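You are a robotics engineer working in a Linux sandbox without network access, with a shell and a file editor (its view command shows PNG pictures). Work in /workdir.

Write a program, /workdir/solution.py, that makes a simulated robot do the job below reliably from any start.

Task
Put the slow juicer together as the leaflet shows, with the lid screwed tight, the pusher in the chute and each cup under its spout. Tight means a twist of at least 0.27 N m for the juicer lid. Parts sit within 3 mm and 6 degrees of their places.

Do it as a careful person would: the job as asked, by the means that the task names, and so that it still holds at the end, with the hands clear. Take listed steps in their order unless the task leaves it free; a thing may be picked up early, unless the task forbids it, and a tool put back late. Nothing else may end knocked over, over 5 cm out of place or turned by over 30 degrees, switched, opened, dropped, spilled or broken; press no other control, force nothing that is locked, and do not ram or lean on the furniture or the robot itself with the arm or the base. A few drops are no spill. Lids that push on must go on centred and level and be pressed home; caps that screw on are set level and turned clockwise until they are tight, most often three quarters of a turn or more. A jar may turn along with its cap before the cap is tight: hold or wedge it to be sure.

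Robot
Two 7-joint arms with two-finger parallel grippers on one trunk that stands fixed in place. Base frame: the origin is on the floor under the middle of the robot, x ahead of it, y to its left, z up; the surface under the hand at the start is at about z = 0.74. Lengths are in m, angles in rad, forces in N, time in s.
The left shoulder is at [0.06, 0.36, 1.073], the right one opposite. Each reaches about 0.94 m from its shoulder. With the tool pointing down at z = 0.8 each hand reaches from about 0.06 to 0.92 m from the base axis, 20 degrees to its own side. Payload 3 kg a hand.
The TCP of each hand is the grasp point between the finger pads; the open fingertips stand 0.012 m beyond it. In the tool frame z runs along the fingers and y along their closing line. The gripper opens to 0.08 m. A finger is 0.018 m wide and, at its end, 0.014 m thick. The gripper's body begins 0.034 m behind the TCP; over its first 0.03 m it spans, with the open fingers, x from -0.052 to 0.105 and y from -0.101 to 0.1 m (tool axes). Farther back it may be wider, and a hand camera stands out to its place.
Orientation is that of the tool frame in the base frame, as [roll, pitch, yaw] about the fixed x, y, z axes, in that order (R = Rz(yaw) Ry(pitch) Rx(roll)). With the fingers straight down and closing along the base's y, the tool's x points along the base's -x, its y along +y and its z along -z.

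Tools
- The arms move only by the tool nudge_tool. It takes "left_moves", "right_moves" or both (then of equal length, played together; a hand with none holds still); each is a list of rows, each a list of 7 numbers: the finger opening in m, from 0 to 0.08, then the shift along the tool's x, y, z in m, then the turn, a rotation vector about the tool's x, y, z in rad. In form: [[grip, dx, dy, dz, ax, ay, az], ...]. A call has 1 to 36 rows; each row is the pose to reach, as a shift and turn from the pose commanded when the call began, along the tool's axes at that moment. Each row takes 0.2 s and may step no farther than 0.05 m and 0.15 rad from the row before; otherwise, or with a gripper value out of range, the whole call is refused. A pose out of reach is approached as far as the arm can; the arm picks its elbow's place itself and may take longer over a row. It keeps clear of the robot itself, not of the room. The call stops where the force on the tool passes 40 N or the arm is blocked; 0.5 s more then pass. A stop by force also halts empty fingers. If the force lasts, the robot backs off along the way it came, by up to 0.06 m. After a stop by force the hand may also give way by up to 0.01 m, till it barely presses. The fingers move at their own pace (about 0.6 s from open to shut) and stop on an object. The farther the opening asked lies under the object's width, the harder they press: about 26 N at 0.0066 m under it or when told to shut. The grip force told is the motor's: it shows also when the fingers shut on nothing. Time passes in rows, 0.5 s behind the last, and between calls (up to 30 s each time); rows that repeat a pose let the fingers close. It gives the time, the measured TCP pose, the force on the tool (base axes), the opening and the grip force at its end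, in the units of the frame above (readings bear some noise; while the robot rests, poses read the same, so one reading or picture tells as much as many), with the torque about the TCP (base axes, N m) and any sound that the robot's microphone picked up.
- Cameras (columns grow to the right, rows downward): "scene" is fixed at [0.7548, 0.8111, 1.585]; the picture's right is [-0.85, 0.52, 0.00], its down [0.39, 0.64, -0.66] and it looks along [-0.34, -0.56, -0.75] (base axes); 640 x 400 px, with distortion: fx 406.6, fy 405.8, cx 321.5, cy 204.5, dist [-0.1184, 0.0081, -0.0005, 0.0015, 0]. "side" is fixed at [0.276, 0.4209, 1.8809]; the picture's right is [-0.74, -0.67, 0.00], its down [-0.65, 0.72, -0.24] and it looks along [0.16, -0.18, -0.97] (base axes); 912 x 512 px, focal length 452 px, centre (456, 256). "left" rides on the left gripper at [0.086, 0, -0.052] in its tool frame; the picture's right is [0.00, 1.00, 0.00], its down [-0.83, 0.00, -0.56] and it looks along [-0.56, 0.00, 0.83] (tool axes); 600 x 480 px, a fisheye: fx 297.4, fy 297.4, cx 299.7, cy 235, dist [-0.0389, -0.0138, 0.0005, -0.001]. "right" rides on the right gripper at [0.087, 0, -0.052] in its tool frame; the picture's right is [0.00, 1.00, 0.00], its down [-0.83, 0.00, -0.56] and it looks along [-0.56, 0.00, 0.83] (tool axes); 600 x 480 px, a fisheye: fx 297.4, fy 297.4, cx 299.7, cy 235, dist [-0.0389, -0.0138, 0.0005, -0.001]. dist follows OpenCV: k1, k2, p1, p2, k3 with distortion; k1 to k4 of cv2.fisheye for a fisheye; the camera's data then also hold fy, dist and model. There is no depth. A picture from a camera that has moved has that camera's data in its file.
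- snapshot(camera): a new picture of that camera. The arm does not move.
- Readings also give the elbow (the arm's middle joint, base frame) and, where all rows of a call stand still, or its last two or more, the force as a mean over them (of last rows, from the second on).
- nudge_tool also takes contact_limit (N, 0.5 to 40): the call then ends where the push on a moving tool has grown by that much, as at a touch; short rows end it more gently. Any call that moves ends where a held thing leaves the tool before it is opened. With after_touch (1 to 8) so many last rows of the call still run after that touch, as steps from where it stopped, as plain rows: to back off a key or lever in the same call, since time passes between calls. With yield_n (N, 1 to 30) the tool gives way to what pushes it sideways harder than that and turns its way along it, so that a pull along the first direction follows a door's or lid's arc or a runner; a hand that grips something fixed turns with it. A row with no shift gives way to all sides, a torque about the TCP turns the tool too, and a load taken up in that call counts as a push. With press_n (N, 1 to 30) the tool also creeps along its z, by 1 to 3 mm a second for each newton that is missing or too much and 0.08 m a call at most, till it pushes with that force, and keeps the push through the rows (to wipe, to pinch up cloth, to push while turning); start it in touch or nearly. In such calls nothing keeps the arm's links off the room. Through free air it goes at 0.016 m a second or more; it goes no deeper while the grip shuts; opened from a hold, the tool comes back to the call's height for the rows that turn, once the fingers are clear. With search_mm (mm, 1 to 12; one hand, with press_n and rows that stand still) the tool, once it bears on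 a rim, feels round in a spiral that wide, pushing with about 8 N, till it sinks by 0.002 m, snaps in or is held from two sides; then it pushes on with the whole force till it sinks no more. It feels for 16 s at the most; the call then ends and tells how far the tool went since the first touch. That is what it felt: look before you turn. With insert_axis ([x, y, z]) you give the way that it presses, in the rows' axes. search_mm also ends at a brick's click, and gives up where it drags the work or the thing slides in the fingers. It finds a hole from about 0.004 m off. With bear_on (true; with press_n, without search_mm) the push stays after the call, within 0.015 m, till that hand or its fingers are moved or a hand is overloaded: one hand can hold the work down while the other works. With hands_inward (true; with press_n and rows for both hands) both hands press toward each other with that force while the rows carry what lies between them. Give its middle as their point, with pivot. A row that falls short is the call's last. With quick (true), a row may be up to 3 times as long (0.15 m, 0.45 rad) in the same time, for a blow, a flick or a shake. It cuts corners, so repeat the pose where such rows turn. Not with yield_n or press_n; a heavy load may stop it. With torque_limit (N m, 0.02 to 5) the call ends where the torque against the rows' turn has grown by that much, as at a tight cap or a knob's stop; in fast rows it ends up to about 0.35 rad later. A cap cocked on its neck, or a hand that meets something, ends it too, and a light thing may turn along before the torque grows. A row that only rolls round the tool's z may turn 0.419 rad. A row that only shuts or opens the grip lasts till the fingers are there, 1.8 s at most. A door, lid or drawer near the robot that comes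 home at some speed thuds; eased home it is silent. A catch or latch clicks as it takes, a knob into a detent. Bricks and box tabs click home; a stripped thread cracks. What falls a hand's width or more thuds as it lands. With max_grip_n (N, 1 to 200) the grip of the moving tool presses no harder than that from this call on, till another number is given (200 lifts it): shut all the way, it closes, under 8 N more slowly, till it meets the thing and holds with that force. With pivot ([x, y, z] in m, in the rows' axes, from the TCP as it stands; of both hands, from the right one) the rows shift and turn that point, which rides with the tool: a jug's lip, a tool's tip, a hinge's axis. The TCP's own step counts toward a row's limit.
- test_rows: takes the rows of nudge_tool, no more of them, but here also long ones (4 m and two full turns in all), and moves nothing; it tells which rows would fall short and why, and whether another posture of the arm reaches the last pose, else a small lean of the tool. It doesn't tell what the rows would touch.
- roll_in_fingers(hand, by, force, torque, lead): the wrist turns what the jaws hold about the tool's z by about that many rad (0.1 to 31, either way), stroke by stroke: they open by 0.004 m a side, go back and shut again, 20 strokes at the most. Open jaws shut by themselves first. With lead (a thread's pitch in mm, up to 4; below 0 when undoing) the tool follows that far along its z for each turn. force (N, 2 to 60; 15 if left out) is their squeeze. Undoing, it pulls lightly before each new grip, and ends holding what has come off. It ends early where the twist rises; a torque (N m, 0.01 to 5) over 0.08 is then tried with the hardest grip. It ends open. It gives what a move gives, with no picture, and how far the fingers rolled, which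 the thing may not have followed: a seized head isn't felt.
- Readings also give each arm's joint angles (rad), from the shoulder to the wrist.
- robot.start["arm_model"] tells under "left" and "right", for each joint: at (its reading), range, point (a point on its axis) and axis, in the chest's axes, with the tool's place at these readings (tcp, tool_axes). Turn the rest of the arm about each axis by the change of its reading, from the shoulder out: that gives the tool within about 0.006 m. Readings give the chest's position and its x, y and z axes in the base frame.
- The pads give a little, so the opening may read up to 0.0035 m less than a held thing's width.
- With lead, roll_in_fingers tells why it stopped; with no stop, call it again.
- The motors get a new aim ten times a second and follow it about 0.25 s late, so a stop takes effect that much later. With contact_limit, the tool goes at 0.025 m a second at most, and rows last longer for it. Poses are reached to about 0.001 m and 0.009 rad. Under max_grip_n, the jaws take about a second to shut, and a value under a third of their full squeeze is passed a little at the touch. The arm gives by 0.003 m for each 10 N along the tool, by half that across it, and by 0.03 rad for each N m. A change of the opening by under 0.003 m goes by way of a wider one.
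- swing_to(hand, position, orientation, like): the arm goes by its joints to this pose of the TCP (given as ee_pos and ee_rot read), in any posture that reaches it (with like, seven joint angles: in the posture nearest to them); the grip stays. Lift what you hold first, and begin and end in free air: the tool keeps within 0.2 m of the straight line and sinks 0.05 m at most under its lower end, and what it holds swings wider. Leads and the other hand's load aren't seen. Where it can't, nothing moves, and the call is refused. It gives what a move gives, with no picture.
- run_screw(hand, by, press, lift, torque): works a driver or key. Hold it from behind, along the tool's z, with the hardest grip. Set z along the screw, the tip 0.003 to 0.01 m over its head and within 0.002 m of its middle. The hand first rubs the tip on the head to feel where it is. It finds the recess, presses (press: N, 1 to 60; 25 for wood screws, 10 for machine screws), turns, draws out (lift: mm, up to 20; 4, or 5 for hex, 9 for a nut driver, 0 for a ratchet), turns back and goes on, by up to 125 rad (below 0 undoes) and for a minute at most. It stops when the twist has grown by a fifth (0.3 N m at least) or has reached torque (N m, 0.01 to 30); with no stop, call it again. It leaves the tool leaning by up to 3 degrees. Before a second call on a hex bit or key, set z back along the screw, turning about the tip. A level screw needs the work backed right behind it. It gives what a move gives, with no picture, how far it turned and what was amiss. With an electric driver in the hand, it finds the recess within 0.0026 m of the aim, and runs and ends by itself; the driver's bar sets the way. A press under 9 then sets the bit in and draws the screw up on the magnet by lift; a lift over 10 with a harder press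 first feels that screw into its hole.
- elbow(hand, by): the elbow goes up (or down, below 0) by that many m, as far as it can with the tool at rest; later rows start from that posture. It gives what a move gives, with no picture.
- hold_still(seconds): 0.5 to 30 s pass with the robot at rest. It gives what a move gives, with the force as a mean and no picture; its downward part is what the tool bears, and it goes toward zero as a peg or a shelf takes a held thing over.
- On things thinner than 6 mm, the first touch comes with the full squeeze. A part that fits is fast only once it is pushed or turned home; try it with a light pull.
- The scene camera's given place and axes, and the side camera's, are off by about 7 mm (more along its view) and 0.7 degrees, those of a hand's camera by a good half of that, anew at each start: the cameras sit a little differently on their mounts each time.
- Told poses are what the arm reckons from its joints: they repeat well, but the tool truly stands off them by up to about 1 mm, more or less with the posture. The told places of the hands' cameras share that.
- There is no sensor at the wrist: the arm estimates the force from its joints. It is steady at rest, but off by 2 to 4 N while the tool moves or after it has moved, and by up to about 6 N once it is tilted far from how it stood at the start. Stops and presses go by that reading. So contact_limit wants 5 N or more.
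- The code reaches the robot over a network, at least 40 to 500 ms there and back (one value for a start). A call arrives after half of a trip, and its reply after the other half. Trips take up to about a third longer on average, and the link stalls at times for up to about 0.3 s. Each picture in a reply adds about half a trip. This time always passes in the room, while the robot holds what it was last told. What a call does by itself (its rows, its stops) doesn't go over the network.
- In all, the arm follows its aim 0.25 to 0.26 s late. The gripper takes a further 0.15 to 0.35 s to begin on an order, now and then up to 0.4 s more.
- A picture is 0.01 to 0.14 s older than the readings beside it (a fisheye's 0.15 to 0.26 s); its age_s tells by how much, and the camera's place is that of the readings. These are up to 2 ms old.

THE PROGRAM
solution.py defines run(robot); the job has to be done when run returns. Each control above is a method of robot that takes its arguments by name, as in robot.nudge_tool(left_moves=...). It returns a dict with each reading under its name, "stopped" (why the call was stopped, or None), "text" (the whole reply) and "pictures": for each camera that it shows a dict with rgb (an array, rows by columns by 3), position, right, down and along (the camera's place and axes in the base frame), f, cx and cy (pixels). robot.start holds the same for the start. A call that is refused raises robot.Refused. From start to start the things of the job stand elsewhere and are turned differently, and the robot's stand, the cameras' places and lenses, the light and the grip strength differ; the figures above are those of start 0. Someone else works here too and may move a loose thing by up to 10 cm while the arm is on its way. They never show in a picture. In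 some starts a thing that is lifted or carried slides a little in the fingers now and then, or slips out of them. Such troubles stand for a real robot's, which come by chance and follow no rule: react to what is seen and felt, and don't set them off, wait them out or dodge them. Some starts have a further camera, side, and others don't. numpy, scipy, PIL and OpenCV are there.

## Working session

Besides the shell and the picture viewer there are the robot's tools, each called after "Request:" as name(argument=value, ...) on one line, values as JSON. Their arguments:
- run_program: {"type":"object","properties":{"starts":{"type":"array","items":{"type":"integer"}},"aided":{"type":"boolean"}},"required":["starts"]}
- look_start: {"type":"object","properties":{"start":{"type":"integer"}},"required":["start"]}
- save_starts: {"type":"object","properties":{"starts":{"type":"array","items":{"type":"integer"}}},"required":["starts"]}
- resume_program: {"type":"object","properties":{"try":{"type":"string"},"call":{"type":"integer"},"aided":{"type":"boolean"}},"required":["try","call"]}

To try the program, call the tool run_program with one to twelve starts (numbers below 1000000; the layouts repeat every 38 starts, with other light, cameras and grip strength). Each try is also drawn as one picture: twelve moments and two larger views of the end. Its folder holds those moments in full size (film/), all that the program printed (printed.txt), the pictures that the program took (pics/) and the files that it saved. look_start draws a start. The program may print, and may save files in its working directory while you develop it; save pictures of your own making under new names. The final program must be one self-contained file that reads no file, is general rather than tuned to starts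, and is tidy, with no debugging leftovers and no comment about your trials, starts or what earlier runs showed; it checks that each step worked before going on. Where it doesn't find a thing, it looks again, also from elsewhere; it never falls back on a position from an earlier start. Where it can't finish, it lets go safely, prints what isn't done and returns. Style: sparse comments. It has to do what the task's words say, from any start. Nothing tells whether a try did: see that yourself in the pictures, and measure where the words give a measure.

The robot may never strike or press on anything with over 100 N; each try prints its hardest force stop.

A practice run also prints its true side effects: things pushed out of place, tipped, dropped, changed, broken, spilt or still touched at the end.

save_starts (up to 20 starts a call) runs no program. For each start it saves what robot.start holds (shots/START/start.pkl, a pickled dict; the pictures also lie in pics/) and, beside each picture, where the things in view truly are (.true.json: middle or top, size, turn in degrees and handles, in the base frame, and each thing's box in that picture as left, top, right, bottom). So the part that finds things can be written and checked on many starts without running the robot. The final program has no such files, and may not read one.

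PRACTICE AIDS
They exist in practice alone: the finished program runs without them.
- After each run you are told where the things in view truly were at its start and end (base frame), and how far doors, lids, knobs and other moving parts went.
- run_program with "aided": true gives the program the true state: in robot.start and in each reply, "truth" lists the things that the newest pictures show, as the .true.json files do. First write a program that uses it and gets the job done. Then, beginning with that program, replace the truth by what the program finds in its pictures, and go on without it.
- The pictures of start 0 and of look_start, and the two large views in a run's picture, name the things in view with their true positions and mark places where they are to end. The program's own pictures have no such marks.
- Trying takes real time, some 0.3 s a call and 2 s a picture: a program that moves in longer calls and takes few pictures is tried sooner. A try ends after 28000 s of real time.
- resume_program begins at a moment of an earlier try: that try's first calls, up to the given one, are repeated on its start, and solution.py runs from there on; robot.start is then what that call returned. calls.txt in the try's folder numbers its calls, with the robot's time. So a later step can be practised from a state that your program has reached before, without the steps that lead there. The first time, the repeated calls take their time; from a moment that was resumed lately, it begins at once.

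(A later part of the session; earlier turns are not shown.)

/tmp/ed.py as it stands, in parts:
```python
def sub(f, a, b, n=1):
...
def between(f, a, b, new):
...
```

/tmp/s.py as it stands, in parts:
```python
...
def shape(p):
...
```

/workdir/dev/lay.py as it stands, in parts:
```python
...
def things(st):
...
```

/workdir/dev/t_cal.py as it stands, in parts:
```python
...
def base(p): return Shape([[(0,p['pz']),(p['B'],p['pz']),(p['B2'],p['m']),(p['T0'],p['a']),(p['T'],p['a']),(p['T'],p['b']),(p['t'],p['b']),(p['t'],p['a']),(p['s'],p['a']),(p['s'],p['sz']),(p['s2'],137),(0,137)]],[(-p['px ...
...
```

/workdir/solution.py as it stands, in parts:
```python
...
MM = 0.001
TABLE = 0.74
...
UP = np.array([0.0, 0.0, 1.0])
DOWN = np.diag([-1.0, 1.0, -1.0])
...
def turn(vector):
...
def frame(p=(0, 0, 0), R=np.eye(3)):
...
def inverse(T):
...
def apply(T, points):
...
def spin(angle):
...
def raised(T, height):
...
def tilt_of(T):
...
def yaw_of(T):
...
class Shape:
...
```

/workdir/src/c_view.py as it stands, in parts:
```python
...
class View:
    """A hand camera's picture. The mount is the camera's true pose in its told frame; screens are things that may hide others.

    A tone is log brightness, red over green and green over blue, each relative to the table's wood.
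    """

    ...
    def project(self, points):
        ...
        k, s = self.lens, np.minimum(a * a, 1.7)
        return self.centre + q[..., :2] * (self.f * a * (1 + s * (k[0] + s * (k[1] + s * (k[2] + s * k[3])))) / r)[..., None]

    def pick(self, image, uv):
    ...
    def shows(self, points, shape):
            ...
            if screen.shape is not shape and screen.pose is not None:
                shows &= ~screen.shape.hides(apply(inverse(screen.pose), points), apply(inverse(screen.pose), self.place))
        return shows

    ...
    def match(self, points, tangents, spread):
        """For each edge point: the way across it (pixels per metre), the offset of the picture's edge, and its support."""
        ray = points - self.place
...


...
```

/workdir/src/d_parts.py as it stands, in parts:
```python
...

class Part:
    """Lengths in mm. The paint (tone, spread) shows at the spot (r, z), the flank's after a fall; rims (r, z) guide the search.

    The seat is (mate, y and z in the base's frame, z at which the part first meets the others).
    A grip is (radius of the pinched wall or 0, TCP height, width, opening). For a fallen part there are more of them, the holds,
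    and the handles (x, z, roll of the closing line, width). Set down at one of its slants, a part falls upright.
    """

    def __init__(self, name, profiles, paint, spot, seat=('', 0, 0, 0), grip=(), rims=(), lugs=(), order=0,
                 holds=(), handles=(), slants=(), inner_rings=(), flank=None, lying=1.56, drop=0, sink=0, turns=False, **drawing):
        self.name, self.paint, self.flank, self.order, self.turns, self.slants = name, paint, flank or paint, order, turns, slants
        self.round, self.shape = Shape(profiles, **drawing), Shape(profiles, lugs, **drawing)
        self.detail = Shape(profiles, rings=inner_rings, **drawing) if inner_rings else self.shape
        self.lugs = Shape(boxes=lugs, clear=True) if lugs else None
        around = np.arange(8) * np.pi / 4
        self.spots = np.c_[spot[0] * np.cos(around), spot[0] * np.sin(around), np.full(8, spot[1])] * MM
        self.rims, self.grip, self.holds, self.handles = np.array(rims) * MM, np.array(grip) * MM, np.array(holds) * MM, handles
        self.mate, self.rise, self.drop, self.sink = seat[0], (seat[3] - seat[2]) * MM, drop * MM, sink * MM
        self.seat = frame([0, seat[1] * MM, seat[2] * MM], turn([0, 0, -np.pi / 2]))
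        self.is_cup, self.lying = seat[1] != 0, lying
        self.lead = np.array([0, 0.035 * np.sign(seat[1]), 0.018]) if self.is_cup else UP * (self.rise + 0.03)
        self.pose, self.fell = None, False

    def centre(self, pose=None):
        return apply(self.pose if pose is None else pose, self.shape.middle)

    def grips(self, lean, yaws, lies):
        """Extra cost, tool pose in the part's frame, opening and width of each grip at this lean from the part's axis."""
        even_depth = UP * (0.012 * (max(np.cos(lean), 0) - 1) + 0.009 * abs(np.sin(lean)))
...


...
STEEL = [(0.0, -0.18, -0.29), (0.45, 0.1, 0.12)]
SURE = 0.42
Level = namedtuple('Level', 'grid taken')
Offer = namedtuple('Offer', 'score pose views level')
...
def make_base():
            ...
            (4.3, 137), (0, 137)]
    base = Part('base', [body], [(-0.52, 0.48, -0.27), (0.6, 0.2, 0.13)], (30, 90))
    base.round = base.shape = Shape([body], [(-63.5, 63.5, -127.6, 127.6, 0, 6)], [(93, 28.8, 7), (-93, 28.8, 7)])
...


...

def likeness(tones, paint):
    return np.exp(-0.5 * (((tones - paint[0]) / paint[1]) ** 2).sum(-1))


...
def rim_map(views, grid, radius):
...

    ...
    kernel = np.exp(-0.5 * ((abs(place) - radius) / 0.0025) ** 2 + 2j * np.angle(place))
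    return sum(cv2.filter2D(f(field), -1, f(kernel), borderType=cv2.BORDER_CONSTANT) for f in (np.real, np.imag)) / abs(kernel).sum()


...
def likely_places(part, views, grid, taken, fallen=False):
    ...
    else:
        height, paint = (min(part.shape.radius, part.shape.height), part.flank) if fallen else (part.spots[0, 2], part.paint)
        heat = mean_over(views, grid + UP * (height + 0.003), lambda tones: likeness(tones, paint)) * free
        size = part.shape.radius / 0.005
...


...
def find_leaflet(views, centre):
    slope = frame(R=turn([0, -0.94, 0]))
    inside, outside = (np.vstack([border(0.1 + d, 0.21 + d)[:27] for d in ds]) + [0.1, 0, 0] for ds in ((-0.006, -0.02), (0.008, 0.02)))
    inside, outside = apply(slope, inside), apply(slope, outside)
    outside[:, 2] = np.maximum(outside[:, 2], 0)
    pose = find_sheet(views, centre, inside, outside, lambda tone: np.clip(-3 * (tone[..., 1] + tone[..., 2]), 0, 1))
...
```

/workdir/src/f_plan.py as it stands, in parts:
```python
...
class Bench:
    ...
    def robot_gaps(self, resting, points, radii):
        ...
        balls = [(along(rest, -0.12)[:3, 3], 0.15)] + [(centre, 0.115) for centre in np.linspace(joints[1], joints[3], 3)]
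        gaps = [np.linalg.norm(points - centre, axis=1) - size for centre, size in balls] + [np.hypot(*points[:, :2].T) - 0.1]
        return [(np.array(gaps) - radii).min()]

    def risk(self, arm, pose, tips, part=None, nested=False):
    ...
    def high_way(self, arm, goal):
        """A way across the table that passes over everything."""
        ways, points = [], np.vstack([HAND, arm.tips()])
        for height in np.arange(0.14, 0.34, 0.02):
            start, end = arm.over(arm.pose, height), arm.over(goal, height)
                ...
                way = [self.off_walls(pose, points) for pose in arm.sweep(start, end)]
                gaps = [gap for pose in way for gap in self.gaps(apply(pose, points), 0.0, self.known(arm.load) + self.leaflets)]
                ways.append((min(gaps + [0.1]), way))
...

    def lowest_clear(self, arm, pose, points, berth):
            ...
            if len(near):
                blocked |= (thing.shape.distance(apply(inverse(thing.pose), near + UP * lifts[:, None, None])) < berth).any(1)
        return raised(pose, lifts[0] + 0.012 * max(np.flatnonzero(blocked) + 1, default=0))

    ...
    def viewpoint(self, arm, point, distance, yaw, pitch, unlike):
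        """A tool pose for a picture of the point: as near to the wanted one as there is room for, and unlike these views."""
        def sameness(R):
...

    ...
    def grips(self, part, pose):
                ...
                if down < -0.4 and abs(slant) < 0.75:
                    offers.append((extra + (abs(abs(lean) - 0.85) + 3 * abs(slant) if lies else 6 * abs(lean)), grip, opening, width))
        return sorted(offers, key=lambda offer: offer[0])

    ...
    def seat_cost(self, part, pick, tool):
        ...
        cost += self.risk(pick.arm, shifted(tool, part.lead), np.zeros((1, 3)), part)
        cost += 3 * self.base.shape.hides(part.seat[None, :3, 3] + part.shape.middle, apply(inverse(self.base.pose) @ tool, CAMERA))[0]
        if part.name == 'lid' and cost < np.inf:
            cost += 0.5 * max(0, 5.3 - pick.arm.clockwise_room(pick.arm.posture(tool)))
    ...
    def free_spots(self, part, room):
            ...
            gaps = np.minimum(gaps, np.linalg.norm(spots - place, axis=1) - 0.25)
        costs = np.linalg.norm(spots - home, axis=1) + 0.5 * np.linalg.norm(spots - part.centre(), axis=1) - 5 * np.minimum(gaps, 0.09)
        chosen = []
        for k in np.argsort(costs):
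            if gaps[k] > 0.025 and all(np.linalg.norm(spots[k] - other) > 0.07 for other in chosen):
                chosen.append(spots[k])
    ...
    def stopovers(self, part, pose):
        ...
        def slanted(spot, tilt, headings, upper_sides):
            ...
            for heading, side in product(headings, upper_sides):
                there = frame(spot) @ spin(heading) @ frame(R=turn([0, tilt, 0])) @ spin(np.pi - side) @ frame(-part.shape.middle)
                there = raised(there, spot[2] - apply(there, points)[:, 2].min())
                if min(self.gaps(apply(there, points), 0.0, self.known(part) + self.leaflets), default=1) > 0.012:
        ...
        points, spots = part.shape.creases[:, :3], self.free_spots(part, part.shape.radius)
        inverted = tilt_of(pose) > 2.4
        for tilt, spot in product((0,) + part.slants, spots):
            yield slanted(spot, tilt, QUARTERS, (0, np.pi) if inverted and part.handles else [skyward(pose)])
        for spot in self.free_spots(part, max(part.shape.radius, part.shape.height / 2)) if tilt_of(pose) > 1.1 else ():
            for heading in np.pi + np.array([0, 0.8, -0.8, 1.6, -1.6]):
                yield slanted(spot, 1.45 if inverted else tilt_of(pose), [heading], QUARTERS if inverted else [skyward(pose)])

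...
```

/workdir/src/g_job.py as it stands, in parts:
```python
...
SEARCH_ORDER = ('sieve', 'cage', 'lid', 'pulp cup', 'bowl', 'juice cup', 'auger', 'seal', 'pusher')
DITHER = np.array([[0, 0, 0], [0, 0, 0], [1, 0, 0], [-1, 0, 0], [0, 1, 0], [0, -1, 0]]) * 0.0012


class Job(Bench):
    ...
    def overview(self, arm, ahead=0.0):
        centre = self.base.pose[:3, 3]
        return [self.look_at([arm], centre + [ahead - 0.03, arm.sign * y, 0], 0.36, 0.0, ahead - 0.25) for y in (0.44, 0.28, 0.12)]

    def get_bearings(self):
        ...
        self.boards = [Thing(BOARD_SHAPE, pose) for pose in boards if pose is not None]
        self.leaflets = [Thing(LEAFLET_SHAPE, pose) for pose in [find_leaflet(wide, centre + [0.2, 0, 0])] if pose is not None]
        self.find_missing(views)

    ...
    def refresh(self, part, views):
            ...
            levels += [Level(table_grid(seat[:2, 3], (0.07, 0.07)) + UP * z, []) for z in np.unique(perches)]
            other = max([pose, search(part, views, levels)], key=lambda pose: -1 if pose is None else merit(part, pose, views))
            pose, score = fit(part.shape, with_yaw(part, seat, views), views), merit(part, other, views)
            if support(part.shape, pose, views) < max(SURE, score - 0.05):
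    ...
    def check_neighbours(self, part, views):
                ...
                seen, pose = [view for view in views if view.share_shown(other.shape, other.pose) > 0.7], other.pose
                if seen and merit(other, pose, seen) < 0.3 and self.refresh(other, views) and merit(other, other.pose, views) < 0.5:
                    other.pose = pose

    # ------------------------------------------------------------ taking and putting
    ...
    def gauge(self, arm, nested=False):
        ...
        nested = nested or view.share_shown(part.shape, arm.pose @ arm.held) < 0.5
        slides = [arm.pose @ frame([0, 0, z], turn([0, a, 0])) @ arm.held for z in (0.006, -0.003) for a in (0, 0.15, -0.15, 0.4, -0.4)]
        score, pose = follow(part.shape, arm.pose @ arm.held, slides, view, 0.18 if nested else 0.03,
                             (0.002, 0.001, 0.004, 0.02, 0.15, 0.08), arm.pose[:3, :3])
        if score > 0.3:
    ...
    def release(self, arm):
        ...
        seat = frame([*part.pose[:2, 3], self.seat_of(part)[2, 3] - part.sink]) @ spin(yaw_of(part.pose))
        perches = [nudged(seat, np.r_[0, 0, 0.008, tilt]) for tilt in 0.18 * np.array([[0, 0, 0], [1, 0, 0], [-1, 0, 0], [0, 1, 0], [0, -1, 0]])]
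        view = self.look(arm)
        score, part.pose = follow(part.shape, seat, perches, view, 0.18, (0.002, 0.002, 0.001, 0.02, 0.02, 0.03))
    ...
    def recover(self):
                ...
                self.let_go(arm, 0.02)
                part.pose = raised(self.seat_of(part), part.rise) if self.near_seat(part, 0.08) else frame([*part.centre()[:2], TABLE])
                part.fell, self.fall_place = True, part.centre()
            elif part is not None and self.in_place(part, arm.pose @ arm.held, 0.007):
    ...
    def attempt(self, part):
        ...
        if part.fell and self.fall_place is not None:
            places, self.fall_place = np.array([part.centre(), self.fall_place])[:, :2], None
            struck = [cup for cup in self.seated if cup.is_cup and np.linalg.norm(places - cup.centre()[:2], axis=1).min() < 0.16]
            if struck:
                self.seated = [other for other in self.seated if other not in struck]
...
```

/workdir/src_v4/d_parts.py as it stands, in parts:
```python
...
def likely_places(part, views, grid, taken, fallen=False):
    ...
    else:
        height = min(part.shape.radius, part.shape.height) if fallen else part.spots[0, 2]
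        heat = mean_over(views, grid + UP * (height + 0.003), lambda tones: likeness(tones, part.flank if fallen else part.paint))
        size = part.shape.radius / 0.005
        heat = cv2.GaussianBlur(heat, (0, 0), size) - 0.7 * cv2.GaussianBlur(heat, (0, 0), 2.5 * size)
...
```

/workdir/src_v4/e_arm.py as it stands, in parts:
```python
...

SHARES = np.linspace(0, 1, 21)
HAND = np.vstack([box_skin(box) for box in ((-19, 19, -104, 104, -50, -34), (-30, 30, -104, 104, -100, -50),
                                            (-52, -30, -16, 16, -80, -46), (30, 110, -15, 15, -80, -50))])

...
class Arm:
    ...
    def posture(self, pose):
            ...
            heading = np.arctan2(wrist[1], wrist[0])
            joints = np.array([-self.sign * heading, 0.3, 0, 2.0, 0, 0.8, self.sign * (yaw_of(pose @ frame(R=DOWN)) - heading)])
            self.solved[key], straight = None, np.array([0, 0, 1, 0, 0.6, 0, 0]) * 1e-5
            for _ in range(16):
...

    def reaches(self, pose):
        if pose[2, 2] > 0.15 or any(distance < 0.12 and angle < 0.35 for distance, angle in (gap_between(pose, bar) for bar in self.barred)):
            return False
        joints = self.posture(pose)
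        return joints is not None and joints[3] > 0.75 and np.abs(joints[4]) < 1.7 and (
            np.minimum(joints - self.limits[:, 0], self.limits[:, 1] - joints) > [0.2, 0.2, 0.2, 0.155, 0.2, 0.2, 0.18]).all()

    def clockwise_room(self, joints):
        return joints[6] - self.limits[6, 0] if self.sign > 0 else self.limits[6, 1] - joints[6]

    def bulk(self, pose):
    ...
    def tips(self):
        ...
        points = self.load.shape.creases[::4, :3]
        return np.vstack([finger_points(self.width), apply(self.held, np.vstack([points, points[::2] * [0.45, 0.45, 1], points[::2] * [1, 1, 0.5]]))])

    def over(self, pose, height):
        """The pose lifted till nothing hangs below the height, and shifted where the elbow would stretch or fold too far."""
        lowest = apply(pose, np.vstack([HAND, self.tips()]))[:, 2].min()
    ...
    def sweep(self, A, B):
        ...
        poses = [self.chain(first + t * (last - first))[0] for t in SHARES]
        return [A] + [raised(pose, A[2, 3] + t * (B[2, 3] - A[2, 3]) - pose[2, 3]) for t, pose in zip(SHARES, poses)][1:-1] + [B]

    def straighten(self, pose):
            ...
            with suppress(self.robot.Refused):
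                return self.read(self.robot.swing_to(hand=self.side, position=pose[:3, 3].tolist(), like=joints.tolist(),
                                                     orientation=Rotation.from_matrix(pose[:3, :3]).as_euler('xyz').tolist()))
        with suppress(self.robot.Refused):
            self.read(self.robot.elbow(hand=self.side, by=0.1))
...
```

```bash
cd /workdir && cat > /tmp/e4.py <<'EOF'
exec(open('/tmp/ed.py').read())
sub('src/c_view.py', '''"""A hand camera's picture. The mount is the camera's true pose in its told frame; screens are things that may hide others.

    A tone is log brightness, red over green and green over blue, each relative to the table's wood.
''', '''"""A hand camera's picture. The mount is the camera's true pose in its told frame; screens may hide other things.

    A tone is log brightness, red over green and green over blue, each relative to the table's wood.
''')
sub('src/c_view.py', '''        return self.centre + q[..., :2] * (self.f * a * (1 + s * (k[0] + s * (k[1] + s * (k[2] + s * k[3])))) / r)[..., None]
''', '''        bent = a * (1 + s * (k[0] + s * (k[1] + s * (k[2] + s * k[3]))))
        return self.centre + q[..., :2] * (self.f * bent / r)[..., None]
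''')
sub('src/c_view.py', '''                shows &= ~screen.shape.hides(apply(inverse(screen.pose), points), apply(inverse(screen.pose), self.place))
''', '''                inward = inverse(screen.pose)
                shows &= ~screen.shape.hides(apply(inward, points), apply(inward, self.place))
''')
sub('src/c_view.py', "the way across it (pixels per metre), the offset of the picture's edge, and its support.", "the way across it (pixels per metre), the offset of the picture's edge, its support.")
between('src/d_parts.py', 'class Part:', '    def centre(', '''class Part:
    """Lengths in mm. The paint (tone, spread) shows at the spot (r, z), the flank's after a fall.

    Rims (r, z) guide the search. The seat is (mate, y and z in the base's frame, z at which the part meets the others).
    A grip is (radius of the pinched wall or 0, TCP height, width, opening). A fallen part, tilted as when lying, also
    has holds and handles (x, z, roll of the closing line, width). Set down at one of its slants, a part falls upright.
    """

    def __init__(self, name, profiles, paint, spot, seat=('', 0, 0, 0), grip=(), rims=(), lugs=(), order=0, holds=(),
                 handles=(), slants=(), inner_rings=(), flank=None, lying=1.56, drop=0, sink=0, turns=False, **drawing):
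        self.name, self.paint, self.flank, self.order, self.turns = name, paint, flank or paint, order, turns
        self.handles, self.slants, self.lying = handles, slants, lying
        self.round, self.shape = Shape(profiles, **drawing), Shape(profiles, lugs, **drawing)
        self.detail = Shape(profiles, rings=inner_rings, **drawing) if inner_rings else self.shape
        self.lugs = Shape(boxes=lugs, clear=True) if lugs else None
        around = np.arange(8) * np.pi / 4
        self.spots = np.c_[spot[0] * np.cos(around), spot[0] * np.sin(around), np.full(8, spot[1])] * MM
        self.rims, self.grip, self.holds = (np.array(lengths) * MM for lengths in (rims, grip, holds))
        self.mate, self.rise, self.drop, self.sink = seat[0], (seat[3] - seat[2]) * MM, drop * MM, sink * MM
        self.seat = frame([0, seat[1] * MM, seat[2] * MM], turn([0, 0, -np.pi / 2]))
        self.is_cup = seat[1] != 0
        self.lead = np.array([0, 0.035 * np.sign(seat[1]), 0.018]) if self.is_cup else UP * (self.rise + 0.03)
        self.pose, self.fell = None, False

''')
sub('src/d_parts.py', "opening and width of each grip at this lean from the part's axis.", "opening and width of each grip at this lean from its axis.")
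between('src/d_parts.py', "    return [\n        Part('juice cup'", 'def likeness(', '''    hoops = [[(41.7, z0), (45.8, z0), (45.8, z1), (41.7, z1)] for z0, z1 in ((0, 8), (52, 62))]
    return [
        Part('juice cup', [cup + [(0, 78)]], CLEAR, (10, 60), ('base', 93, 8, 10), (0, 70, 55, 80),
             rims=[(27, 0), (27, 78)], holds=cup_holds, inner_rings=[(0, 24.7, 78), (0, 24, 4)], clear=True),
        Part('pulp cup', [cup + [(24.7, 78), (24, 4), (0, 4)]], DARK, (8, 70), ('base', -93, 8, 10), (0, 70, 55, 80),
             rims=[(26.5, 78)], holds=cup_holds, flank=STEEL),
        Part('bowl', [[(0, 0), (49.7, 0), (49.7, 52), (0, 52)]], CLEAR, (28, 15), ('base', 0, 105.4, 137),
             (48.5, 48, 3, 30), rims=[(49, 1), (49, 52)], order=1, slants=(0.45, 0.85), rings=[(0, 7.6, 3.4)], clear=True,
             lugs=[(49, 83.8, -14.1, 14.1, 1, 15.8), (-83.8, -49, -9.9, 9.9, 0, 14.7)],
             handles=[(69, 8, 0, 28), (-69, 8, 0, 20), (69, 8, np.pi / 2, 15), (-69, 8, np.pi / 2, 15)]),
        Part('seal', [[(8.5, 0), (15, 0), (16, 1), (16, 9), (15, 10), (8.5, 10), (7.5, 9), (7.5, 1)]], ORANGE, (11.5, 9),
             ('base', 0, 109.4, 137), (0, 14, 31, 50), slants=(0.45, 0.85), drop=5, pitch=1.5),
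        Part('cage', hoops, GREY, (44, 61), ('bowl', 0, 109.4, 158), (43.8, 64, 4, 30), rims=[(44, 6), (44, 61)],
             lugs=posts + [p[2:4] + p[:2] + p[4:] for p in posts], order=4, holds=[(43.8, 3, 4, 30)], slants=(0.45,)),
        Part('sieve', [[(0, 0), (28.8, 0), (40.2, 61.7), (40.3, 76), (36.8, 76), (25, 3), (0, 3)]], DARK, (15, 68),
             ('cage', 0, 109.4, 172), (38.6, 77, 3.5, 30), rims=[(38.5, 76)], holds=[(0, 10, 62, 80)],
             flank=STEEL, lying=1.42),
        Part('auger', [[(0, 0), (21.1, 0), (27.8, 56.4), (23.9, 62.6), (8.8, 63.6), (8.8, 84), (0, 84)]], AMBER, (10, 35),
             ('base', 0, 119.4, 186), (0, 79, 17.5, 44), holds=[(0, 42, 53, 72), (0, 13, 46, 68)],
             lying=1.45, turns=True, pitch=2),
        Part('lid', [[(0, 0), (54.8, 0), (51.1, 43), (22.6, 61), (22.6, 106), (0, 106)]], CLEAR, (35, 35),
             ('bowl', 0, 151.4, 172), (0, 94, 45, 80), rims=[(54, 2), (51, 43), (22, 106)], rings=[(0, 19.2, 57.4)],
             holds=[(0, 82, 45, 72), (52.8, 5, 4, 30)], slants=(0.45,), lying=2.0, sink=4.4, turns=True, clear=True),
        Part('pusher', [[(0, 0), (17.3, 0), (18.2, 42.2), (23.8, 42.2), (23.8, 45.8), (11.1, 47.3), (11.3, 68), (0, 68)]],
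             BLACK, (8, 30), ('lid', 0, 211.2, 254), (0, 63, 23, 50), holds=[(0, 26, 36, 54), (0, 10, 35, 54)],
             flank=SLATE, lying=1.43, pitch=2),
    ]


''')
sub('src/d_parts.py', "SURE = 0.42\n", '''BLACK = [(-1.3, -0.14, -0.25), (0.4, 0.1, 0.12)]
SLATE = [(-0.9, -0.15, -0.26), (0.3, 0.1, 0.12)]
ORANGE = [(-0.4, 0.37, 0.42), (0.4, 0.12, 0.16)]
AMBER = [(-0.63, 0.23, 0.25), (0.35, 0.1, 0.14)]
RED = [(-0.52, 0.48, -0.27), (0.6, 0.2, 0.13)]
SURE = 0.42
''')
sub('src/d_parts.py', "Part('base', [body], [(-0.52, 0.48, -0.27), (0.6, 0.2, 0.13)], (30, 90))", "Part('base', [body], RED, (30, 90))")
sub('src/d_parts.py', '''    return sum(cv2.filter2D(f(field), -1, f(kernel), borderType=cv2.BORDER_CONSTANT) for f in (np.real, np.imag)) / abs(kernel).sum()
''', '''    kernel /= abs(kernel).sum()
    return sum(cv2.filter2D(f(field), -1, f(kernel), borderType=cv2.BORDER_CONSTANT) for f in (np.real, np.imag))
''')
sub('src/d_parts.py', '''        height, paint = (min(part.shape.radius, part.shape.height), part.flank) if fallen else (part.spots[0, 2], part.paint)
''', '''        height = min(part.shape.radius, part.shape.height) if fallen else part.spots[0, 2]
        paint = part.flank if fallen else part.paint
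''')
sub('src/d_parts.py', '''    inside, outside = (np.vstack([border(0.1 + d, 0.21 + d)[:27] for d in ds]) + [0.1, 0, 0] for ds in ((-0.006, -0.02), (0.008, 0.02)))
    inside, outside = apply(slope, inside), apply(slope, outside)
''', '''    inside, outside = (apply(slope, np.vstack([border(0.1 + d, 0.21 + d)[:27] for d in ds]) + [0.1, 0, 0])
                       for ds in ((-0.006, -0.02), (0.008, 0.02)))
''')
sub('src/e_arm.py', '''            joints = np.array([-self.sign * heading, 0.3, 0, 2.0, 0, 0.8, self.sign * (yaw_of(pose @ frame(R=DOWN)) - heading)])
''', '''            roll = yaw_of(pose @ frame(R=DOWN)) - heading
            joints = np.array([-self.sign * heading, 0.3, 0, 2.0, 0, 0.8, self.sign * roll])
''')
between('src/e_arm.py', '    def reaches(', '    def clockwise_room(', '''    def reaches(self, pose):
        gaps = (gap_between(pose, bar) for bar in self.barred)
        if pose[2, 2] > 0.15 or any(distance < 0.12 and angle < 0.35 for distance, angle in gaps):
            return False
        joints = self.posture(pose)
        if joints is None or joints[3] <= 0.75 or abs(joints[4]) >= 1.7:
            return False
        return (np.minimum(joints - self.limits[:, 0], self.limits[:, 1] - joints) > JOINT_MARGINS).all()

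''')
sub('src/e_arm.py', "SHARES = np.linspace(0, 1, 21)\n", "SHARES = np.linspace(0, 1, 21)\nJOINT_MARGINS = [0.2, 0.2, 0.2, 0.155, 0.2, 0.2, 0.18]\n")
sub('src/e_arm.py', '''        return np.vstack([finger_points(self.width), apply(self.held, np.vstack([points, points[::2] * [0.45, 0.45, 1], points[::2] * [1, 1, 0.5]]))])
''', '''        points = np.vstack([points, points[::2] * [0.45, 0.45, 1], points[::2] * [1, 1, 0.5]])
        return np.vstack([finger_points(self.width), apply(self.held, points)])
''')
sub('src/e_arm.py', "The pose lifted till nothing hangs below the height, and shifted where the elbow would stretch or fold too far.", "The pose lifted till nothing hangs below the height, shifted where the elbow would stretch or fold too far.")
sub('src/e_arm.py', '''        return [A] + [raised(pose, A[2, 3] + t * (B[2, 3] - A[2, 3]) - pose[2, 3]) for t, pose in zip(SHARES, poses)][1:-1] + [B]
''', '''        heights = np.linspace(A[2, 3], B[2, 3], len(poses))
        return [A] + [raised(pose, height - pose[2, 3]) for height, pose in zip(heights, poses)][1:-1] + [B]
''')
sub('src/e_arm.py', '''                return self.read(self.robot.swing_to(hand=self.side, position=pose[:3, 3].tolist(), like=joints.tolist(),
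                                                     orientation=Rotation.from_matrix(pose[:3, :3]).as_euler('xyz').tolist()))
''', '''                angles = Rotation.from_matrix(pose[:3, :3]).as_euler('xyz')
                self.read(self.robot.swing_to(hand=self.side, position=pose[:3, 3].tolist(),
                                              orientation=angles.tolist(), like=joints.tolist()))
                return
''')
sub('src/f_plan.py', '''        gaps = [np.linalg.norm(points - centre, axis=1) - size for centre, size in balls] + [np.hypot(*points[:, :2].T) - 0.1]
        return [(np.array(gaps) - radii).min()]
''', '''        gaps = [np.linalg.norm(points - centre, axis=1) - size for centre, size in balls]
        return [(np.array(gaps + [np.hypot(*points[:, :2].T) - 0.1]) - radii).min()]
''')
sub('src/f_plan.py', '''        ways, points = [], np.vstack([HAND, arm.tips()])
''', '''        ways, points, things = [], np.vstack([HAND, arm.tips()]), self.known(arm.load) + self.leaflets
''')
sub('src/f_plan.py', "self.gaps(apply(pose, points), 0.0, self.known(arm.load) + self.leaflets)]", "self.gaps(apply(pose, points), 0.0, things)]")
sub('src/f_plan.py', '''                blocked |= (thing.shape.distance(apply(inverse(thing.pose), near + UP * lifts[:, None, None])) < berth).any(1)
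''', '''                lifted = apply(inverse(thing.pose), near + UP * lifts[:, None, None])
                blocked |= (thing.shape.distance(lifted) < berth).any(1)
''')
sub('src/f_plan.py', "as near to the wanted one as there is room for, and unlike these views.", "as near the wanted one as there is room for, unlike these views.")
sub('src/f_plan.py', '''                    offers.append((extra + (abs(abs(lean) - 0.85) + 3 * abs(slant) if lies else 6 * abs(lean)), grip, opening, width))
''', '''                    cost = abs(abs(lean) - 0.85) + 3 * abs(slant) if lies else 6 * abs(lean)
                    offers.append((extra + cost, grip, opening, width))
''')
sub('src/f_plan.py', '''        cost += 3 * self.base.shape.hides(part.seat[None, :3, 3] + part.shape.middle, apply(inverse(self.base.pose) @ tool, CAMERA))[0]
''', '''        eye = apply(inverse(self.base.pose) @ tool, CAMERA)
        cost += 3 * self.base.shape.hides(part.centre(part.seat)[None], eye)[0]
''')
sub('src/f_plan.py', '''        costs = np.linalg.norm(spots - home, axis=1) + 0.5 * np.linalg.norm(spots - part.centre(), axis=1) - 5 * np.minimum(gaps, 0.09)
        chosen = []
        for k in np.argsort(costs):
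''', '''        detours = np.linalg.norm(spots - home, axis=1) + 0.5 * np.linalg.norm(spots - part.centre(), axis=1)
        chosen = []
        for k in np.argsort(detours - 5 * np.minimum(gaps, 0.09)):
''')
sub('src/f_plan.py', '''                there = frame(spot) @ spin(heading) @ frame(R=turn([0, tilt, 0])) @ spin(np.pi - side) @ frame(-part.shape.middle)
''', '''                attitude = spin(heading) @ frame(R=turn([0, tilt, 0])) @ spin(np.pi - side)
                there = frame(spot) @ attitude @ frame(-part.shape.middle)
''')
sub('src/f_plan.py', '''        inverted = tilt_of(pose) > 2.4
''', '''        lying, inverted = tilt_of(pose), tilt_of(pose) > 2.4
''')
sub('src/f_plan.py', "part.shape.height / 2)) if tilt_of(pose) > 1.1 else ():", "part.shape.height / 2)) if lying > 1.1 else ():")
sub('src/f_plan.py', "1.45 if inverted else tilt_of(pose), [heading]", "1.45 if inverted else lying, [heading]")
sub('src/g_job.py', '''        centre = self.base.pose[:3, 3]
        return [self.look_at([arm], centre + [ahead - 0.03, arm.sign * y, 0], 0.36, 0.0, ahead - 0.25) for y in (0.44, 0.28, 0.12)]
''', '''        points = [self.base.pose[:3, 3] + [ahead - 0.03, arm.sign * y, 0] for y in (0.44, 0.28, 0.12)]
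        return [self.look_at([arm], point, 0.36, 0.0, ahead - 0.25) for point in points]
''')
sub('src/g_job.py', '''        self.leaflets = [Thing(LEAFLET_SHAPE, pose) for pose in [find_leaflet(wide, centre + [0.2, 0, 0])] if pose is not None]
''', '''        leaflet = find_leaflet(wide, centre + [0.2, 0, 0])
        self.leaflets = [] if leaflet is None else [Thing(LEAFLET_SHAPE, leaflet)]
''')
sub('src/g_job.py', '''            other = max([pose, search(part, views, levels)], key=lambda pose: -1 if pose is None else merit(part, pose, views))
''', '''            found = search(part, views, levels)
            other = pose if found is None else max(pose, found, key=lambda either: merit(part, either, views))
''')
sub('src/g_job.py', '''                if seen and merit(other, pose, seen) < 0.3 and self.refresh(other, views) and merit(other, other.pose, views) < 0.5:
                    other.pose = pose
''', '''                if seen and merit(other, pose, seen) < 0.3 and self.refresh(other, views):
                    other.pose = pose if merit(other, other.pose, views) < 0.5 else other.pose
''')
sub('src/g_job.py', '''        slides = [arm.pose @ frame([0, 0, z], turn([0, a, 0])) @ arm.held for z in (0.006, -0.003) for a in (0, 0.15, -0.15, 0.4, -0.4)]
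''', '''        slides = [arm.pose @ frame([0, 0, z], turn([0, a, 0])) @ arm.held
                  for z in (0.006, -0.003) for a in (0, 0.15, -0.15, 0.4, -0.4)]
''')
sub('src/g_job.py', '''        perches = [nudged(seat, np.r_[0, 0, 0.008, tilt]) for tilt in 0.18 * np.array([[0, 0, 0], [1, 0, 0], [-1, 0, 0], [0, 1, 0], [0, -1, 0]])]
''', '''        perches = [nudged(seat, np.r_[0, 0, 0.008, tilt]) for tilt in 0.18 * CROSS]
''')
sub('src/g_job.py', '''DITHER = np.array([[0, 0, 0], [0, 0, 0], [1, 0, 0], [-1, 0, 0], [0, 1, 0], [0, -1, 0]]) * 0.0012
''', '''CROSS = np.array([[0, 0, 0], [1, 0, 0], [-1, 0, 0], [0, 1, 0], [0, -1, 0]])
DITHER = 0.0012 * np.vstack([CROSS[:1], CROSS])
''')
sub('src/g_job.py', '''                part.pose = raised(self.seat_of(part), part.rise) if self.near_seat(part, 0.08) else frame([*part.centre()[:2], TABLE])
''', '''                over_seat, below = raised(self.seat_of(part), part.rise), frame([*part.centre()[:2], TABLE])
                part.pose = over_seat if self.near_seat(part, 0.08) else below
''')
sub('src/g_job.py', '''            places, self.fall_place = np.array([part.centre(), self.fall_place])[:, :2], None
            struck = [cup for cup in self.seated if cup.is_cup and np.linalg.norm(places - cup.centre()[:2], axis=1).min() < 0.16]
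''', '''            places, self.fall_place = (part.centre(), self.fall_place), None
            struck = [cup for cup in self.seated if cup.is_cup
                      and any(np.linalg.norm((place - cup.centre())[:2]) < 0.16 for place in places)]
''')
EOF
python3 /tmp/e4.py; awk 'length>125 {print FILENAME":"FNR":"length": "$0}' src/*.py; python3 dev/build.py final; python3 -m pyflakes solution.py 2>&1 | head; cp solution.py final_v1.py; python3 dev/build.py
```

```text
1561 lines
python3.13: No module named pyflakes
1731 lines
```

Request:
run_program(starts=[20,21,22,23,24,25,26,27])

```text
start 20: the program ran to its end; ended at 604 s after 355 calls; force stops 0; side effects: none; picture: runs/021_start20/film.png
truly, at the start (base frame, m): juice cup middle [0.356, 0.071, 0.779], turned -7.0 degrees; pulp cup middle [0.333, -0.334, 0.779], turned -29.0 degrees; juicer bowl middle [0.576, 0.225, 0.777], turned 155.0 degrees; shaft seal middle [0.313, -0.184, 0.745], turned 113.0 degrees; wiper cage middle [0.402, 0.369, 0.782], turned -119.0 degrees; sieve basket middle [0.372, 0.219, 0.789], turned 157.0 degrees; auger middle [0.427, -0.38, 0.793], turned 58.0 degrees; pusher middle [0.413, -0.18, 0.785], turned 180.0 degrees; juicer lid middle [0.615, -0.259, 0.804], turned -175.0 degrees; bearing block middle [0.795, 0.277, 1.419], turned -90.0 degrees; bearing block middle [0.837, 0.277, 1.419], turned -90.0 degrees; juicer lid board middle [0.515, -0.289, 0.745], turned -93.0 degrees; mash pan middle [0.855, 0.373, 1.433], turned -90.0 degrees; crank middle [0.851, 0.206, 1.458], turned -90.0 degrees; hopper board middle [0.925, 0.295, 1.447], turned -90.0 degrees; juicer basket board middle [0.488, 0.297, 0.745], turned -96.0 degrees
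truly, at the end (base frame, m): juice cup middle [0.515, 0.093, 0.787], turned -35.0 degrees; pulp cup middle [0.515, -0.093, 0.787], turned -119.0 degrees; juicer bowl middle [0.515, -0.001, 0.871], turned -91.0 degrees; shaft seal middle [0.515, 0.0, 0.854], turned 23.0 degrees; wiper cage middle [0.515, 0.0, 0.88], turned 178.0 degrees; sieve basket middle [0.514, 0.0, 0.887], turned 154.0 degrees; auger middle [0.515, 0.0, 0.901], turned 90.0 degrees; pusher middle [0.516, 0.0, 0.985], turned -158.0 degrees; juicer lid middle [0.515, -0.001, 0.94], turned 87.0 degrees
sieve: the sieve has moved

start 21: the program ran to its end; ended at 629 s after 375 calls; force stops 0; side effects: none; picture: runs/021_start21/film.png
truly, at the start (base frame, m): juice cup middle [0.336, -0.046, 0.779], turned -2.0 degrees; pulp cup middle [0.327, -0.346, 0.79], turned 122.0 degrees; juicer bowl middle [0.587, 0.216, 0.777], turned 80.0 degrees; shaft seal middle [0.765, -0.475, 0.745], turned -164.0 degrees; wiper cage middle [0.42, 0.359, 0.782], turned 71.0 degrees; sieve basket middle [0.331, 0.056, 0.778], turned -19.0 degrees; auger middle [0.36, -0.171, 0.782], turned -80.0 degrees; pusher middle [0.359, -0.437, 0.785], turned 121.0 degrees; juicer lid middle [0.504, -0.44, 0.804], turned -157.0 degrees; slow juicer base middle [0.515, -0.05, 0.808], turned -90.0 degrees; juicer lid board middle [0.469, -0.337, 0.745], turned -90.0 degrees; bearing block middle [0.795, 0.227, 1.419], turned -90.0 degrees; bearing block middle [0.837, 0.227, 1.419], turned -90.0 degrees; juicer basket board middle [0.495, 0.263, 0.745], turned -90.0 degrees; slow juicer leaflet middle [0.826, -0.051, 0.873], turned -93.0 degrees; mash pan middle [0.855, 0.323, 1.433],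 turned -90.0 degrees
truly, at the end (base frame, m): juice cup middle [0.515, 0.042, 0.787], turned -37.0 degrees; pulp cup middle [0.515, -0.144, 0.787], turned 65.0 degrees; juicer bowl middle [0.515, -0.051, 0.871], turned -91.0 degrees; shaft seal middle [0.515, -0.051, 0.854], turned -128.0 degrees; wiper cage middle [0.516, -0.05, 0.88], turned 0.0 degrees; sieve basket middle [0.516, -0.05, 0.887], turned -19.0 degrees; auger middle [0.515, -0.05, 0.901], turned -34.0 degrees; pusher middle [0.515, -0.05, 0.985], turned -171.0 degrees; juicer lid middle [0.515, -0.051, 0.94], turned 115.0 degrees
auger: the auger has moved

start 22: the program ran to its end; ended at 897 s after 480 calls; force stops 0; side effects: none; picture: runs/021_start22/film.png
truly, at the start (base frame, m): juice cup middle [0.335, -0.248, 0.784], turned 148.0 degrees; pulp cup middle [0.298, -0.419, 0.784], turned 96.0 degrees; juicer bowl middle [0.618, 0.28, 0.777], turned -163.0 degrees; shaft seal middle [0.381, -0.347, 0.756], turned 140.0 degrees; wiper cage middle [0.435, 0.357, 0.778], turned -79.0 degrees; sieve basket middle [0.367, -0.068, 0.778], turned 166.0 degrees; auger middle [0.615, -0.493, 0.793], turned -111.0 degrees; pusher middle [0.483, -0.58, 0.762], turned -178.0 degrees; juicer lid middle [0.577, -0.325, 0.804], turned 35.0 degrees; juicer basket board middle [0.489, 0.201, 0.745], turned -84.0 degrees; bearing block middle [0.795, 0.177, 1.419], turned -90.0 degrees; slow juicer base middle [0.515, -0.1, 0.808], turned -90.0 degrees; juicer lid board middle [0.475, -0.394, 0.745], turned -83.0 degrees; bearing block middle [0.837, 0.177, 1.419], turned -90.0 degrees
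truly, at the end (base frame, m): juice cup middle [0.516, -0.008, 0.787], turned -105.0 degrees; pulp cup middle [0.516, -0.192, 0.787], turned -75.0 degrees; juicer bowl middle [0.515, -0.099, 0.871], turned -91.0 degrees; shaft seal middle [0.515, -0.099, 0.854], turned -168.0 degrees; wiper cage middle [0.516, -0.099, 0.88], turned -92.0 degrees; sieve basket middle [0.516, -0.099, 0.887], turned 105.0 degrees; auger middle [0.515, -0.1, 0.901], turned -90.0 degrees; pusher middle [0.516, -0.099, 0.985], turned -109.0 degrees; juicer lid middle [0.515, -0.099, 0.94], turned -93.0 degrees
juice cup: the juice cup slipped out of the fingers
pulp cup: the left arm was held up: out of reach
cage: the cage has moved

start 23: the program ran to its end; ended at 764 s after 467 calls; force stops 0; side effects: none; picture: runs/021_start23/film.png
truly, at the start (base frame, m): juice cup middle [0.432, -0.475, 0.779], turned 115.0 degrees; pulp cup middle [0.285, -0.127, 0.779], turned -144.0 degrees; juicer bowl middle [0.526, 0.237, 0.777], turned 16.0 degrees; shaft seal middle [0.266, -0.261, 0.745], turned -136.0 degrees; wiper cage middle [0.421, 0.424, 0.782], turned 38.0 degrees; sieve basket middle [0.286, 0.085, 0.778], turned 92.0 degrees; auger middle [0.703, -0.37, 0.768], turned 84.0 degrees; pusher middle [0.509, -0.373, 0.785], turned 151.0 degrees; juicer lid middle [0.542, -0.241, 0.804], turned 102.0 degrees; slow juicer base middle [0.465, 0.0, 0.808], turned -90.0 degrees; juicer lid board middle [0.466, -0.287, 0.745], turned -88.0 degrees; thumb nut middle [0.755, -0.337, 1.419], turned -90.0 degrees; slow juicer leaflet middle [0.788, -0.009, 0.873], turned -88.0 degrees; thumb nut middle [0.755, -0.397, 1.419], turned -90.0 degrees;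 bearing block middle [0.745, 0.277, 1.419], turned -90.0 degrees; thumb nut middle [0.815, -0.397, 1.419], turned -90.0 degrees
truly, at the end (base frame, m): juice cup middle [0.465, 0.093, 0.787], turned 165.0 degrees; pulp cup middle [0.465, -0.091, 0.787], turned 89.0 degrees; juicer bowl middle [0.465, 0.0, 0.871], turned -91.0 degrees; shaft seal middle [0.465, 0.0, 0.854], turned -83.0 degrees; wiper cage middle [0.464, 0.0, 0.88], turned 1.0 degrees; sieve basket middle [0.465, 0.0, 0.887], turned 46.0 degrees; auger middle [0.465, 0.0, 0.901], turned -26.0 degrees; pusher middle [0.465, 0.0, 0.985], turned -156.0 degrees; juicer lid middle [0.465, 0.0, 0.94], turned 8.0 degrees

start 24: the program ran to its end; ended at 691 s after 436 calls; force stops 0; side effects: none; picture: runs/021_start24/film.png
truly, at the start (base frame, m): juice cup middle [0.4, -0.151, 0.779], turned -33.0 degrees; pulp cup middle [0.412, -0.525, 0.779], turned 172.0 degrees; juicer bowl middle [0.628, 0.332, 0.777], turned 78.0 degrees; shaft seal middle [0.386, -0.404, 0.756], turned 46.0 degrees; wiper cage middle [0.451, 0.432, 0.779], turned -91.0 degrees; sieve basket middle [0.419, 0.013, 0.778], turned -76.0 degrees; auger middle [0.611, -0.552, 0.768], turned 64.0 degrees; pusher middle [0.501, -0.353, 0.785], turned -109.0 degrees; juicer lid middle [0.634, -0.333, 0.804], turned 162.0 degrees; thumb nut middle [0.855, -0.387, 1.419], turned -90.0 degrees; thumb nut middle [0.855, -0.447, 1.419], turned -90.0 degrees; juicer basket board middle [0.524, 0.275, 0.745], turned -96.0 degrees; juicer lid board middle [0.528, -0.338, 0.745], turned -91.0 degrees; bearing block middle [0.845, 0.227, 1.419], turned -90.0 degrees; thumb nut middle [0.915, -0.447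, 1.419], turned -90.0 degrees; bearing block middle [0.887, 0.227, 1.419], turned -90.0 degrees
truly, at the end (base frame, m): juice cup middle [0.565, 0.042, 0.787], turned -14.0 degrees; pulp cup middle [0.565, -0.142, 0.787], turned -118.0 degrees; juicer bowl middle [0.565, -0.051, 0.871], turned -91.0 degrees; shaft seal middle [0.565, -0.05, 0.854], turned -14.0 degrees; wiper cage middle [0.566, -0.051, 0.88], turned 178.0 degrees; sieve basket middle [0.565, -0.051, 0.887], turned -120.0 degrees; auger middle [0.565, -0.05, 0.901], turned -153.0 degrees; pusher middle [0.565, -0.051, 0.985], turned -84.0 degrees; juicer lid middle [0.565, -0.051, 0.94], turned 66.0 degrees

start 25: the program ran to its end; ended at 542 s after 331 calls; force stops 0; side effects: none; picture: runs/021_start25/film.png
truly, at the start (base frame, m): juice cup middle [0.408, -0.163, 0.779], turned 52.0 degrees; pulp cup middle [0.56, -0.435, 0.79], turned -150.0 degrees; juicer bowl middle [0.668, 0.264, 0.776], turned -5.0 degrees; shaft seal middle [0.508, -0.644, 0.745], turned 44.0 degrees; wiper cage middle [0.394, 0.338, 0.782], turned 5.0 degrees; sieve basket middle [0.397, 0.115, 0.789], turned -26.0 degrees; auger middle [0.681, -0.458, 0.793], turned 176.0 degrees; pusher middle [0.361, -0.443, 0.774], turned -154.0 degrees; juicer lid middle [0.666, -0.287, 0.804], turned -10.0 degrees; slow juicer base middle [0.565, -0.05, 0.808], turned -90.0 degrees; juicer lid board middle [0.535, -0.353, 0.745], turned -90.0 degrees; juicer basket board middle [0.506, 0.229, 0.745], turned -91.0 degrees
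truly, at the end (base frame, m): juice cup middle [0.565, 0.043, 0.787], turned 64.0 degrees; pulp cup middle [0.565, -0.145, 0.787], turned -84.0 degrees; juicer bowl middle [0.565, -0.049, 0.871], turned -91.0 degrees; shaft seal middle [0.565, -0.05, 0.854], turned -165.0 degrees; wiper cage middle [0.566, -0.049, 0.88], turned -1.0 degrees; sieve basket middle [0.566, -0.049, 0.887], turned -26.0 degrees; auger middle [0.565, -0.05, 0.901], turned -155.0 degrees; pusher middle [0.565, -0.049, 0.985], turned -93.0 degrees; juicer lid middle [0.565, -0.049, 0.94], turned -112.0 degrees

start 26: the program ran to its end; ended at 658 s after 375 calls; force stops 0; side effects: none; picture: runs/021_start26/film.png
truly, at the start (base frame, m): juice cup middle [0.689, -0.257, 0.79], turned 38.0 degrees; pulp cup middle [0.921, -0.373, 0.779], turned -127.0 degrees; juicer bowl middle [0.715, 0.183, 0.777], turned 10.0 degrees; shaft seal middle [0.84, -0.616, 0.745], turned -91.0 degrees; wiper cage middle [0.631, 0.333, 0.782], turned 13.0 degrees; sieve basket middle [0.612, -0.044, 0.778], turned 140.0 degrees; auger middle [0.623, -0.352, 0.793], turned -132.0 degrees; pusher middle [0.867, -0.506, 0.774], turned -131.0 degrees; juicer lid middle [0.815, -0.287, 0.804], turned -90.0 degrees; slow juicer base middle [0.765, -0.05, 0.808], turned -90.0 degrees; juicer basket board middle [0.741, 0.26, 0.745], turned -95.0 degrees
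truly, at the end (base frame, m): juice cup middle [0.765, 0.045, 0.787], turned 98.0 degrees; pulp cup middle [0.766, -0.144, 0.787], turned -27.0 degrees; juicer bowl middle [0.765, -0.049, 0.871], turned -91.0 degrees; shaft seal middle [0.765, -0.05, 0.854], turned 46.0 degrees; wiper cage middle [0.765, -0.049, 0.88], turned -91.0 degrees; sieve basket middle [0.766, -0.05, 0.887], turned -165.0 degrees; auger middle [0.765, -0.05, 0.901], turned -148.0 degrees; pusher middle [0.765, -0.049, 0.985], turned -79.0 degrees; juicer lid middle [0.765, -0.049, 0.94], turned 151.0 degrees

start 27: the program ran to its end; ended at 831 s after 472 calls; force stops 0; side effects: pressed on wallx- with the arm or base; picture: runs/021_start27/film.png
truly, at the start (base frame, m): juice cup middle [0.334, 0.116, 0.779], turned -7.0 degrees; pulp cup middle [0.273, -0.202, 0.779], turned -99.0 degrees; juicer bowl middle [0.558, 0.418, 0.777], turned -121.0 degrees; shaft seal middle [0.367, -0.451, 0.745], turned 111.0 degrees; wiper cage middle [0.306, 0.448, 0.782], turned 16.0 degrees; sieve basket middle [0.266, 0.187, 0.775], turned 168.0 degrees; auger middle [0.493, -0.503, 0.768], turned 52.0 degrees; pusher middle [0.237, -0.325, 0.758], turned 89.0 degrees; juicer lid middle [0.554, -0.214, 0.804], turned -79.0 degrees; slow juicer base middle [0.465, 0.05, 0.808], turned -90.0 degrees; juicer lid board middle [0.451, -0.277, 0.745], turned -91.0 degrees; bearing block middle [0.745, 0.327, 1.419], turned -90.0 degrees; juicer basket board middle [0.418, 0.378, 0.745], turned -92.0 degrees; bearing block middle [0.787, 0.327, 1.419], turned -90.0 degrees; slow juicer leaflet middle [0.767, 0.06, 0.873], turned -98.0 degrees; bearing block middle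 [0.829, 0.327, 1.419], turned -90.0 degrees
truly, at the end (base frame, m): juice cup middle [0.466, 0.142, 0.787], turned -52.0 degrees; pulp cup middle [0.465, -0.044, 0.787], turned 136.0 degrees; juicer bowl middle [0.465, 0.05, 0.871], turned -90.0 degrees; shaft seal middle [0.465, 0.05, 0.854], turned 92.0 degrees; wiper cage middle [0.465, 0.05, 0.88], turned 0.0 degrees; sieve basket middle [0.466, 0.05, 0.887], turned -6.0 degrees; auger middle [0.319, 0.028, 0.768], turned 2.0 degrees; pusher middle [0.237, -0.325, 0.758], turned 89.0 degrees; juicer lid middle [0.554, -0.214, 0.804], turned -79.0 degrees
opped in row 6 (right hand): the arm was blocked (forearm on something outside); the commanded pose is now the measured one
auger: the right arm was held up: stopped in row 6 (right hand): the arm was blocked (forearm on something outside); the commanded pose is now the measured one
auger: the right arm was held up: stopped in row 6 (right hand): the arm was blocked (forearm on something outside); the commanded pose is now the measured one
auger: the right arm was held up: stopped in row 6 (right hand): the arm was blocked (forearm on something outside); the commanded pose is now the measured one
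auger: the right arm was held up: stopped in row 2 (right hand): the arm was blocked (forearm on something outside); the commanded pose is now the measured one
auger: the right arm was held up: stopped in row 2 (right hand): the arm was blocked (forearm on something outside); the commanded pose is now the measured one
auger: the right arm was held up: stopped in row 2 (right hand): the arm was blocked (forearm on something outside); the commanded pose is now the measured one
auger: the right arm was held up: stopped in row 6 (right hand): the arm was blocked; the commanded pose is now the measured one
auger: the right arm was held up: stopped in row 6 (right hand): the arm was blocked (forearm on something outside); the commanded pose is now the measured one
pulp cup: the right arm was held up: stopped in row 6 (right hand): the arm was blocked (forearm on something outside); the commanded pose is now the measured one
pulp cup: the right arm was held up: stopped in row 3 (right hand): the arm was blocked; the commanded pose is now the measured one
pulp cup: the right arm was held up: stopped in row 2 (right hand): the arm was blocked; the commanded pose is now the measured one
pulp cup: the right arm was held up: stopped in row 3 (right hand): the arm was blocked (forearm on something outside); the commanded pose is now the measured one
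pulp cup: the right arm was held up: stopped in row 3 (right hand): the arm was blocked; the commanded pose is now the measured one
pulp cup: the right arm was held up: stopped in row 3 (right hand): the arm was blocked (forearm on something outside); the commanded pose is now the measured one
pulp cup: the right arm was held up: stopped in row 3 (right hand): the arm was blocked (forearm on something outside); the commanded pose is now the measured one
Stopped: the auger could not be put in its place. Not done: auger, lid, pusher
```

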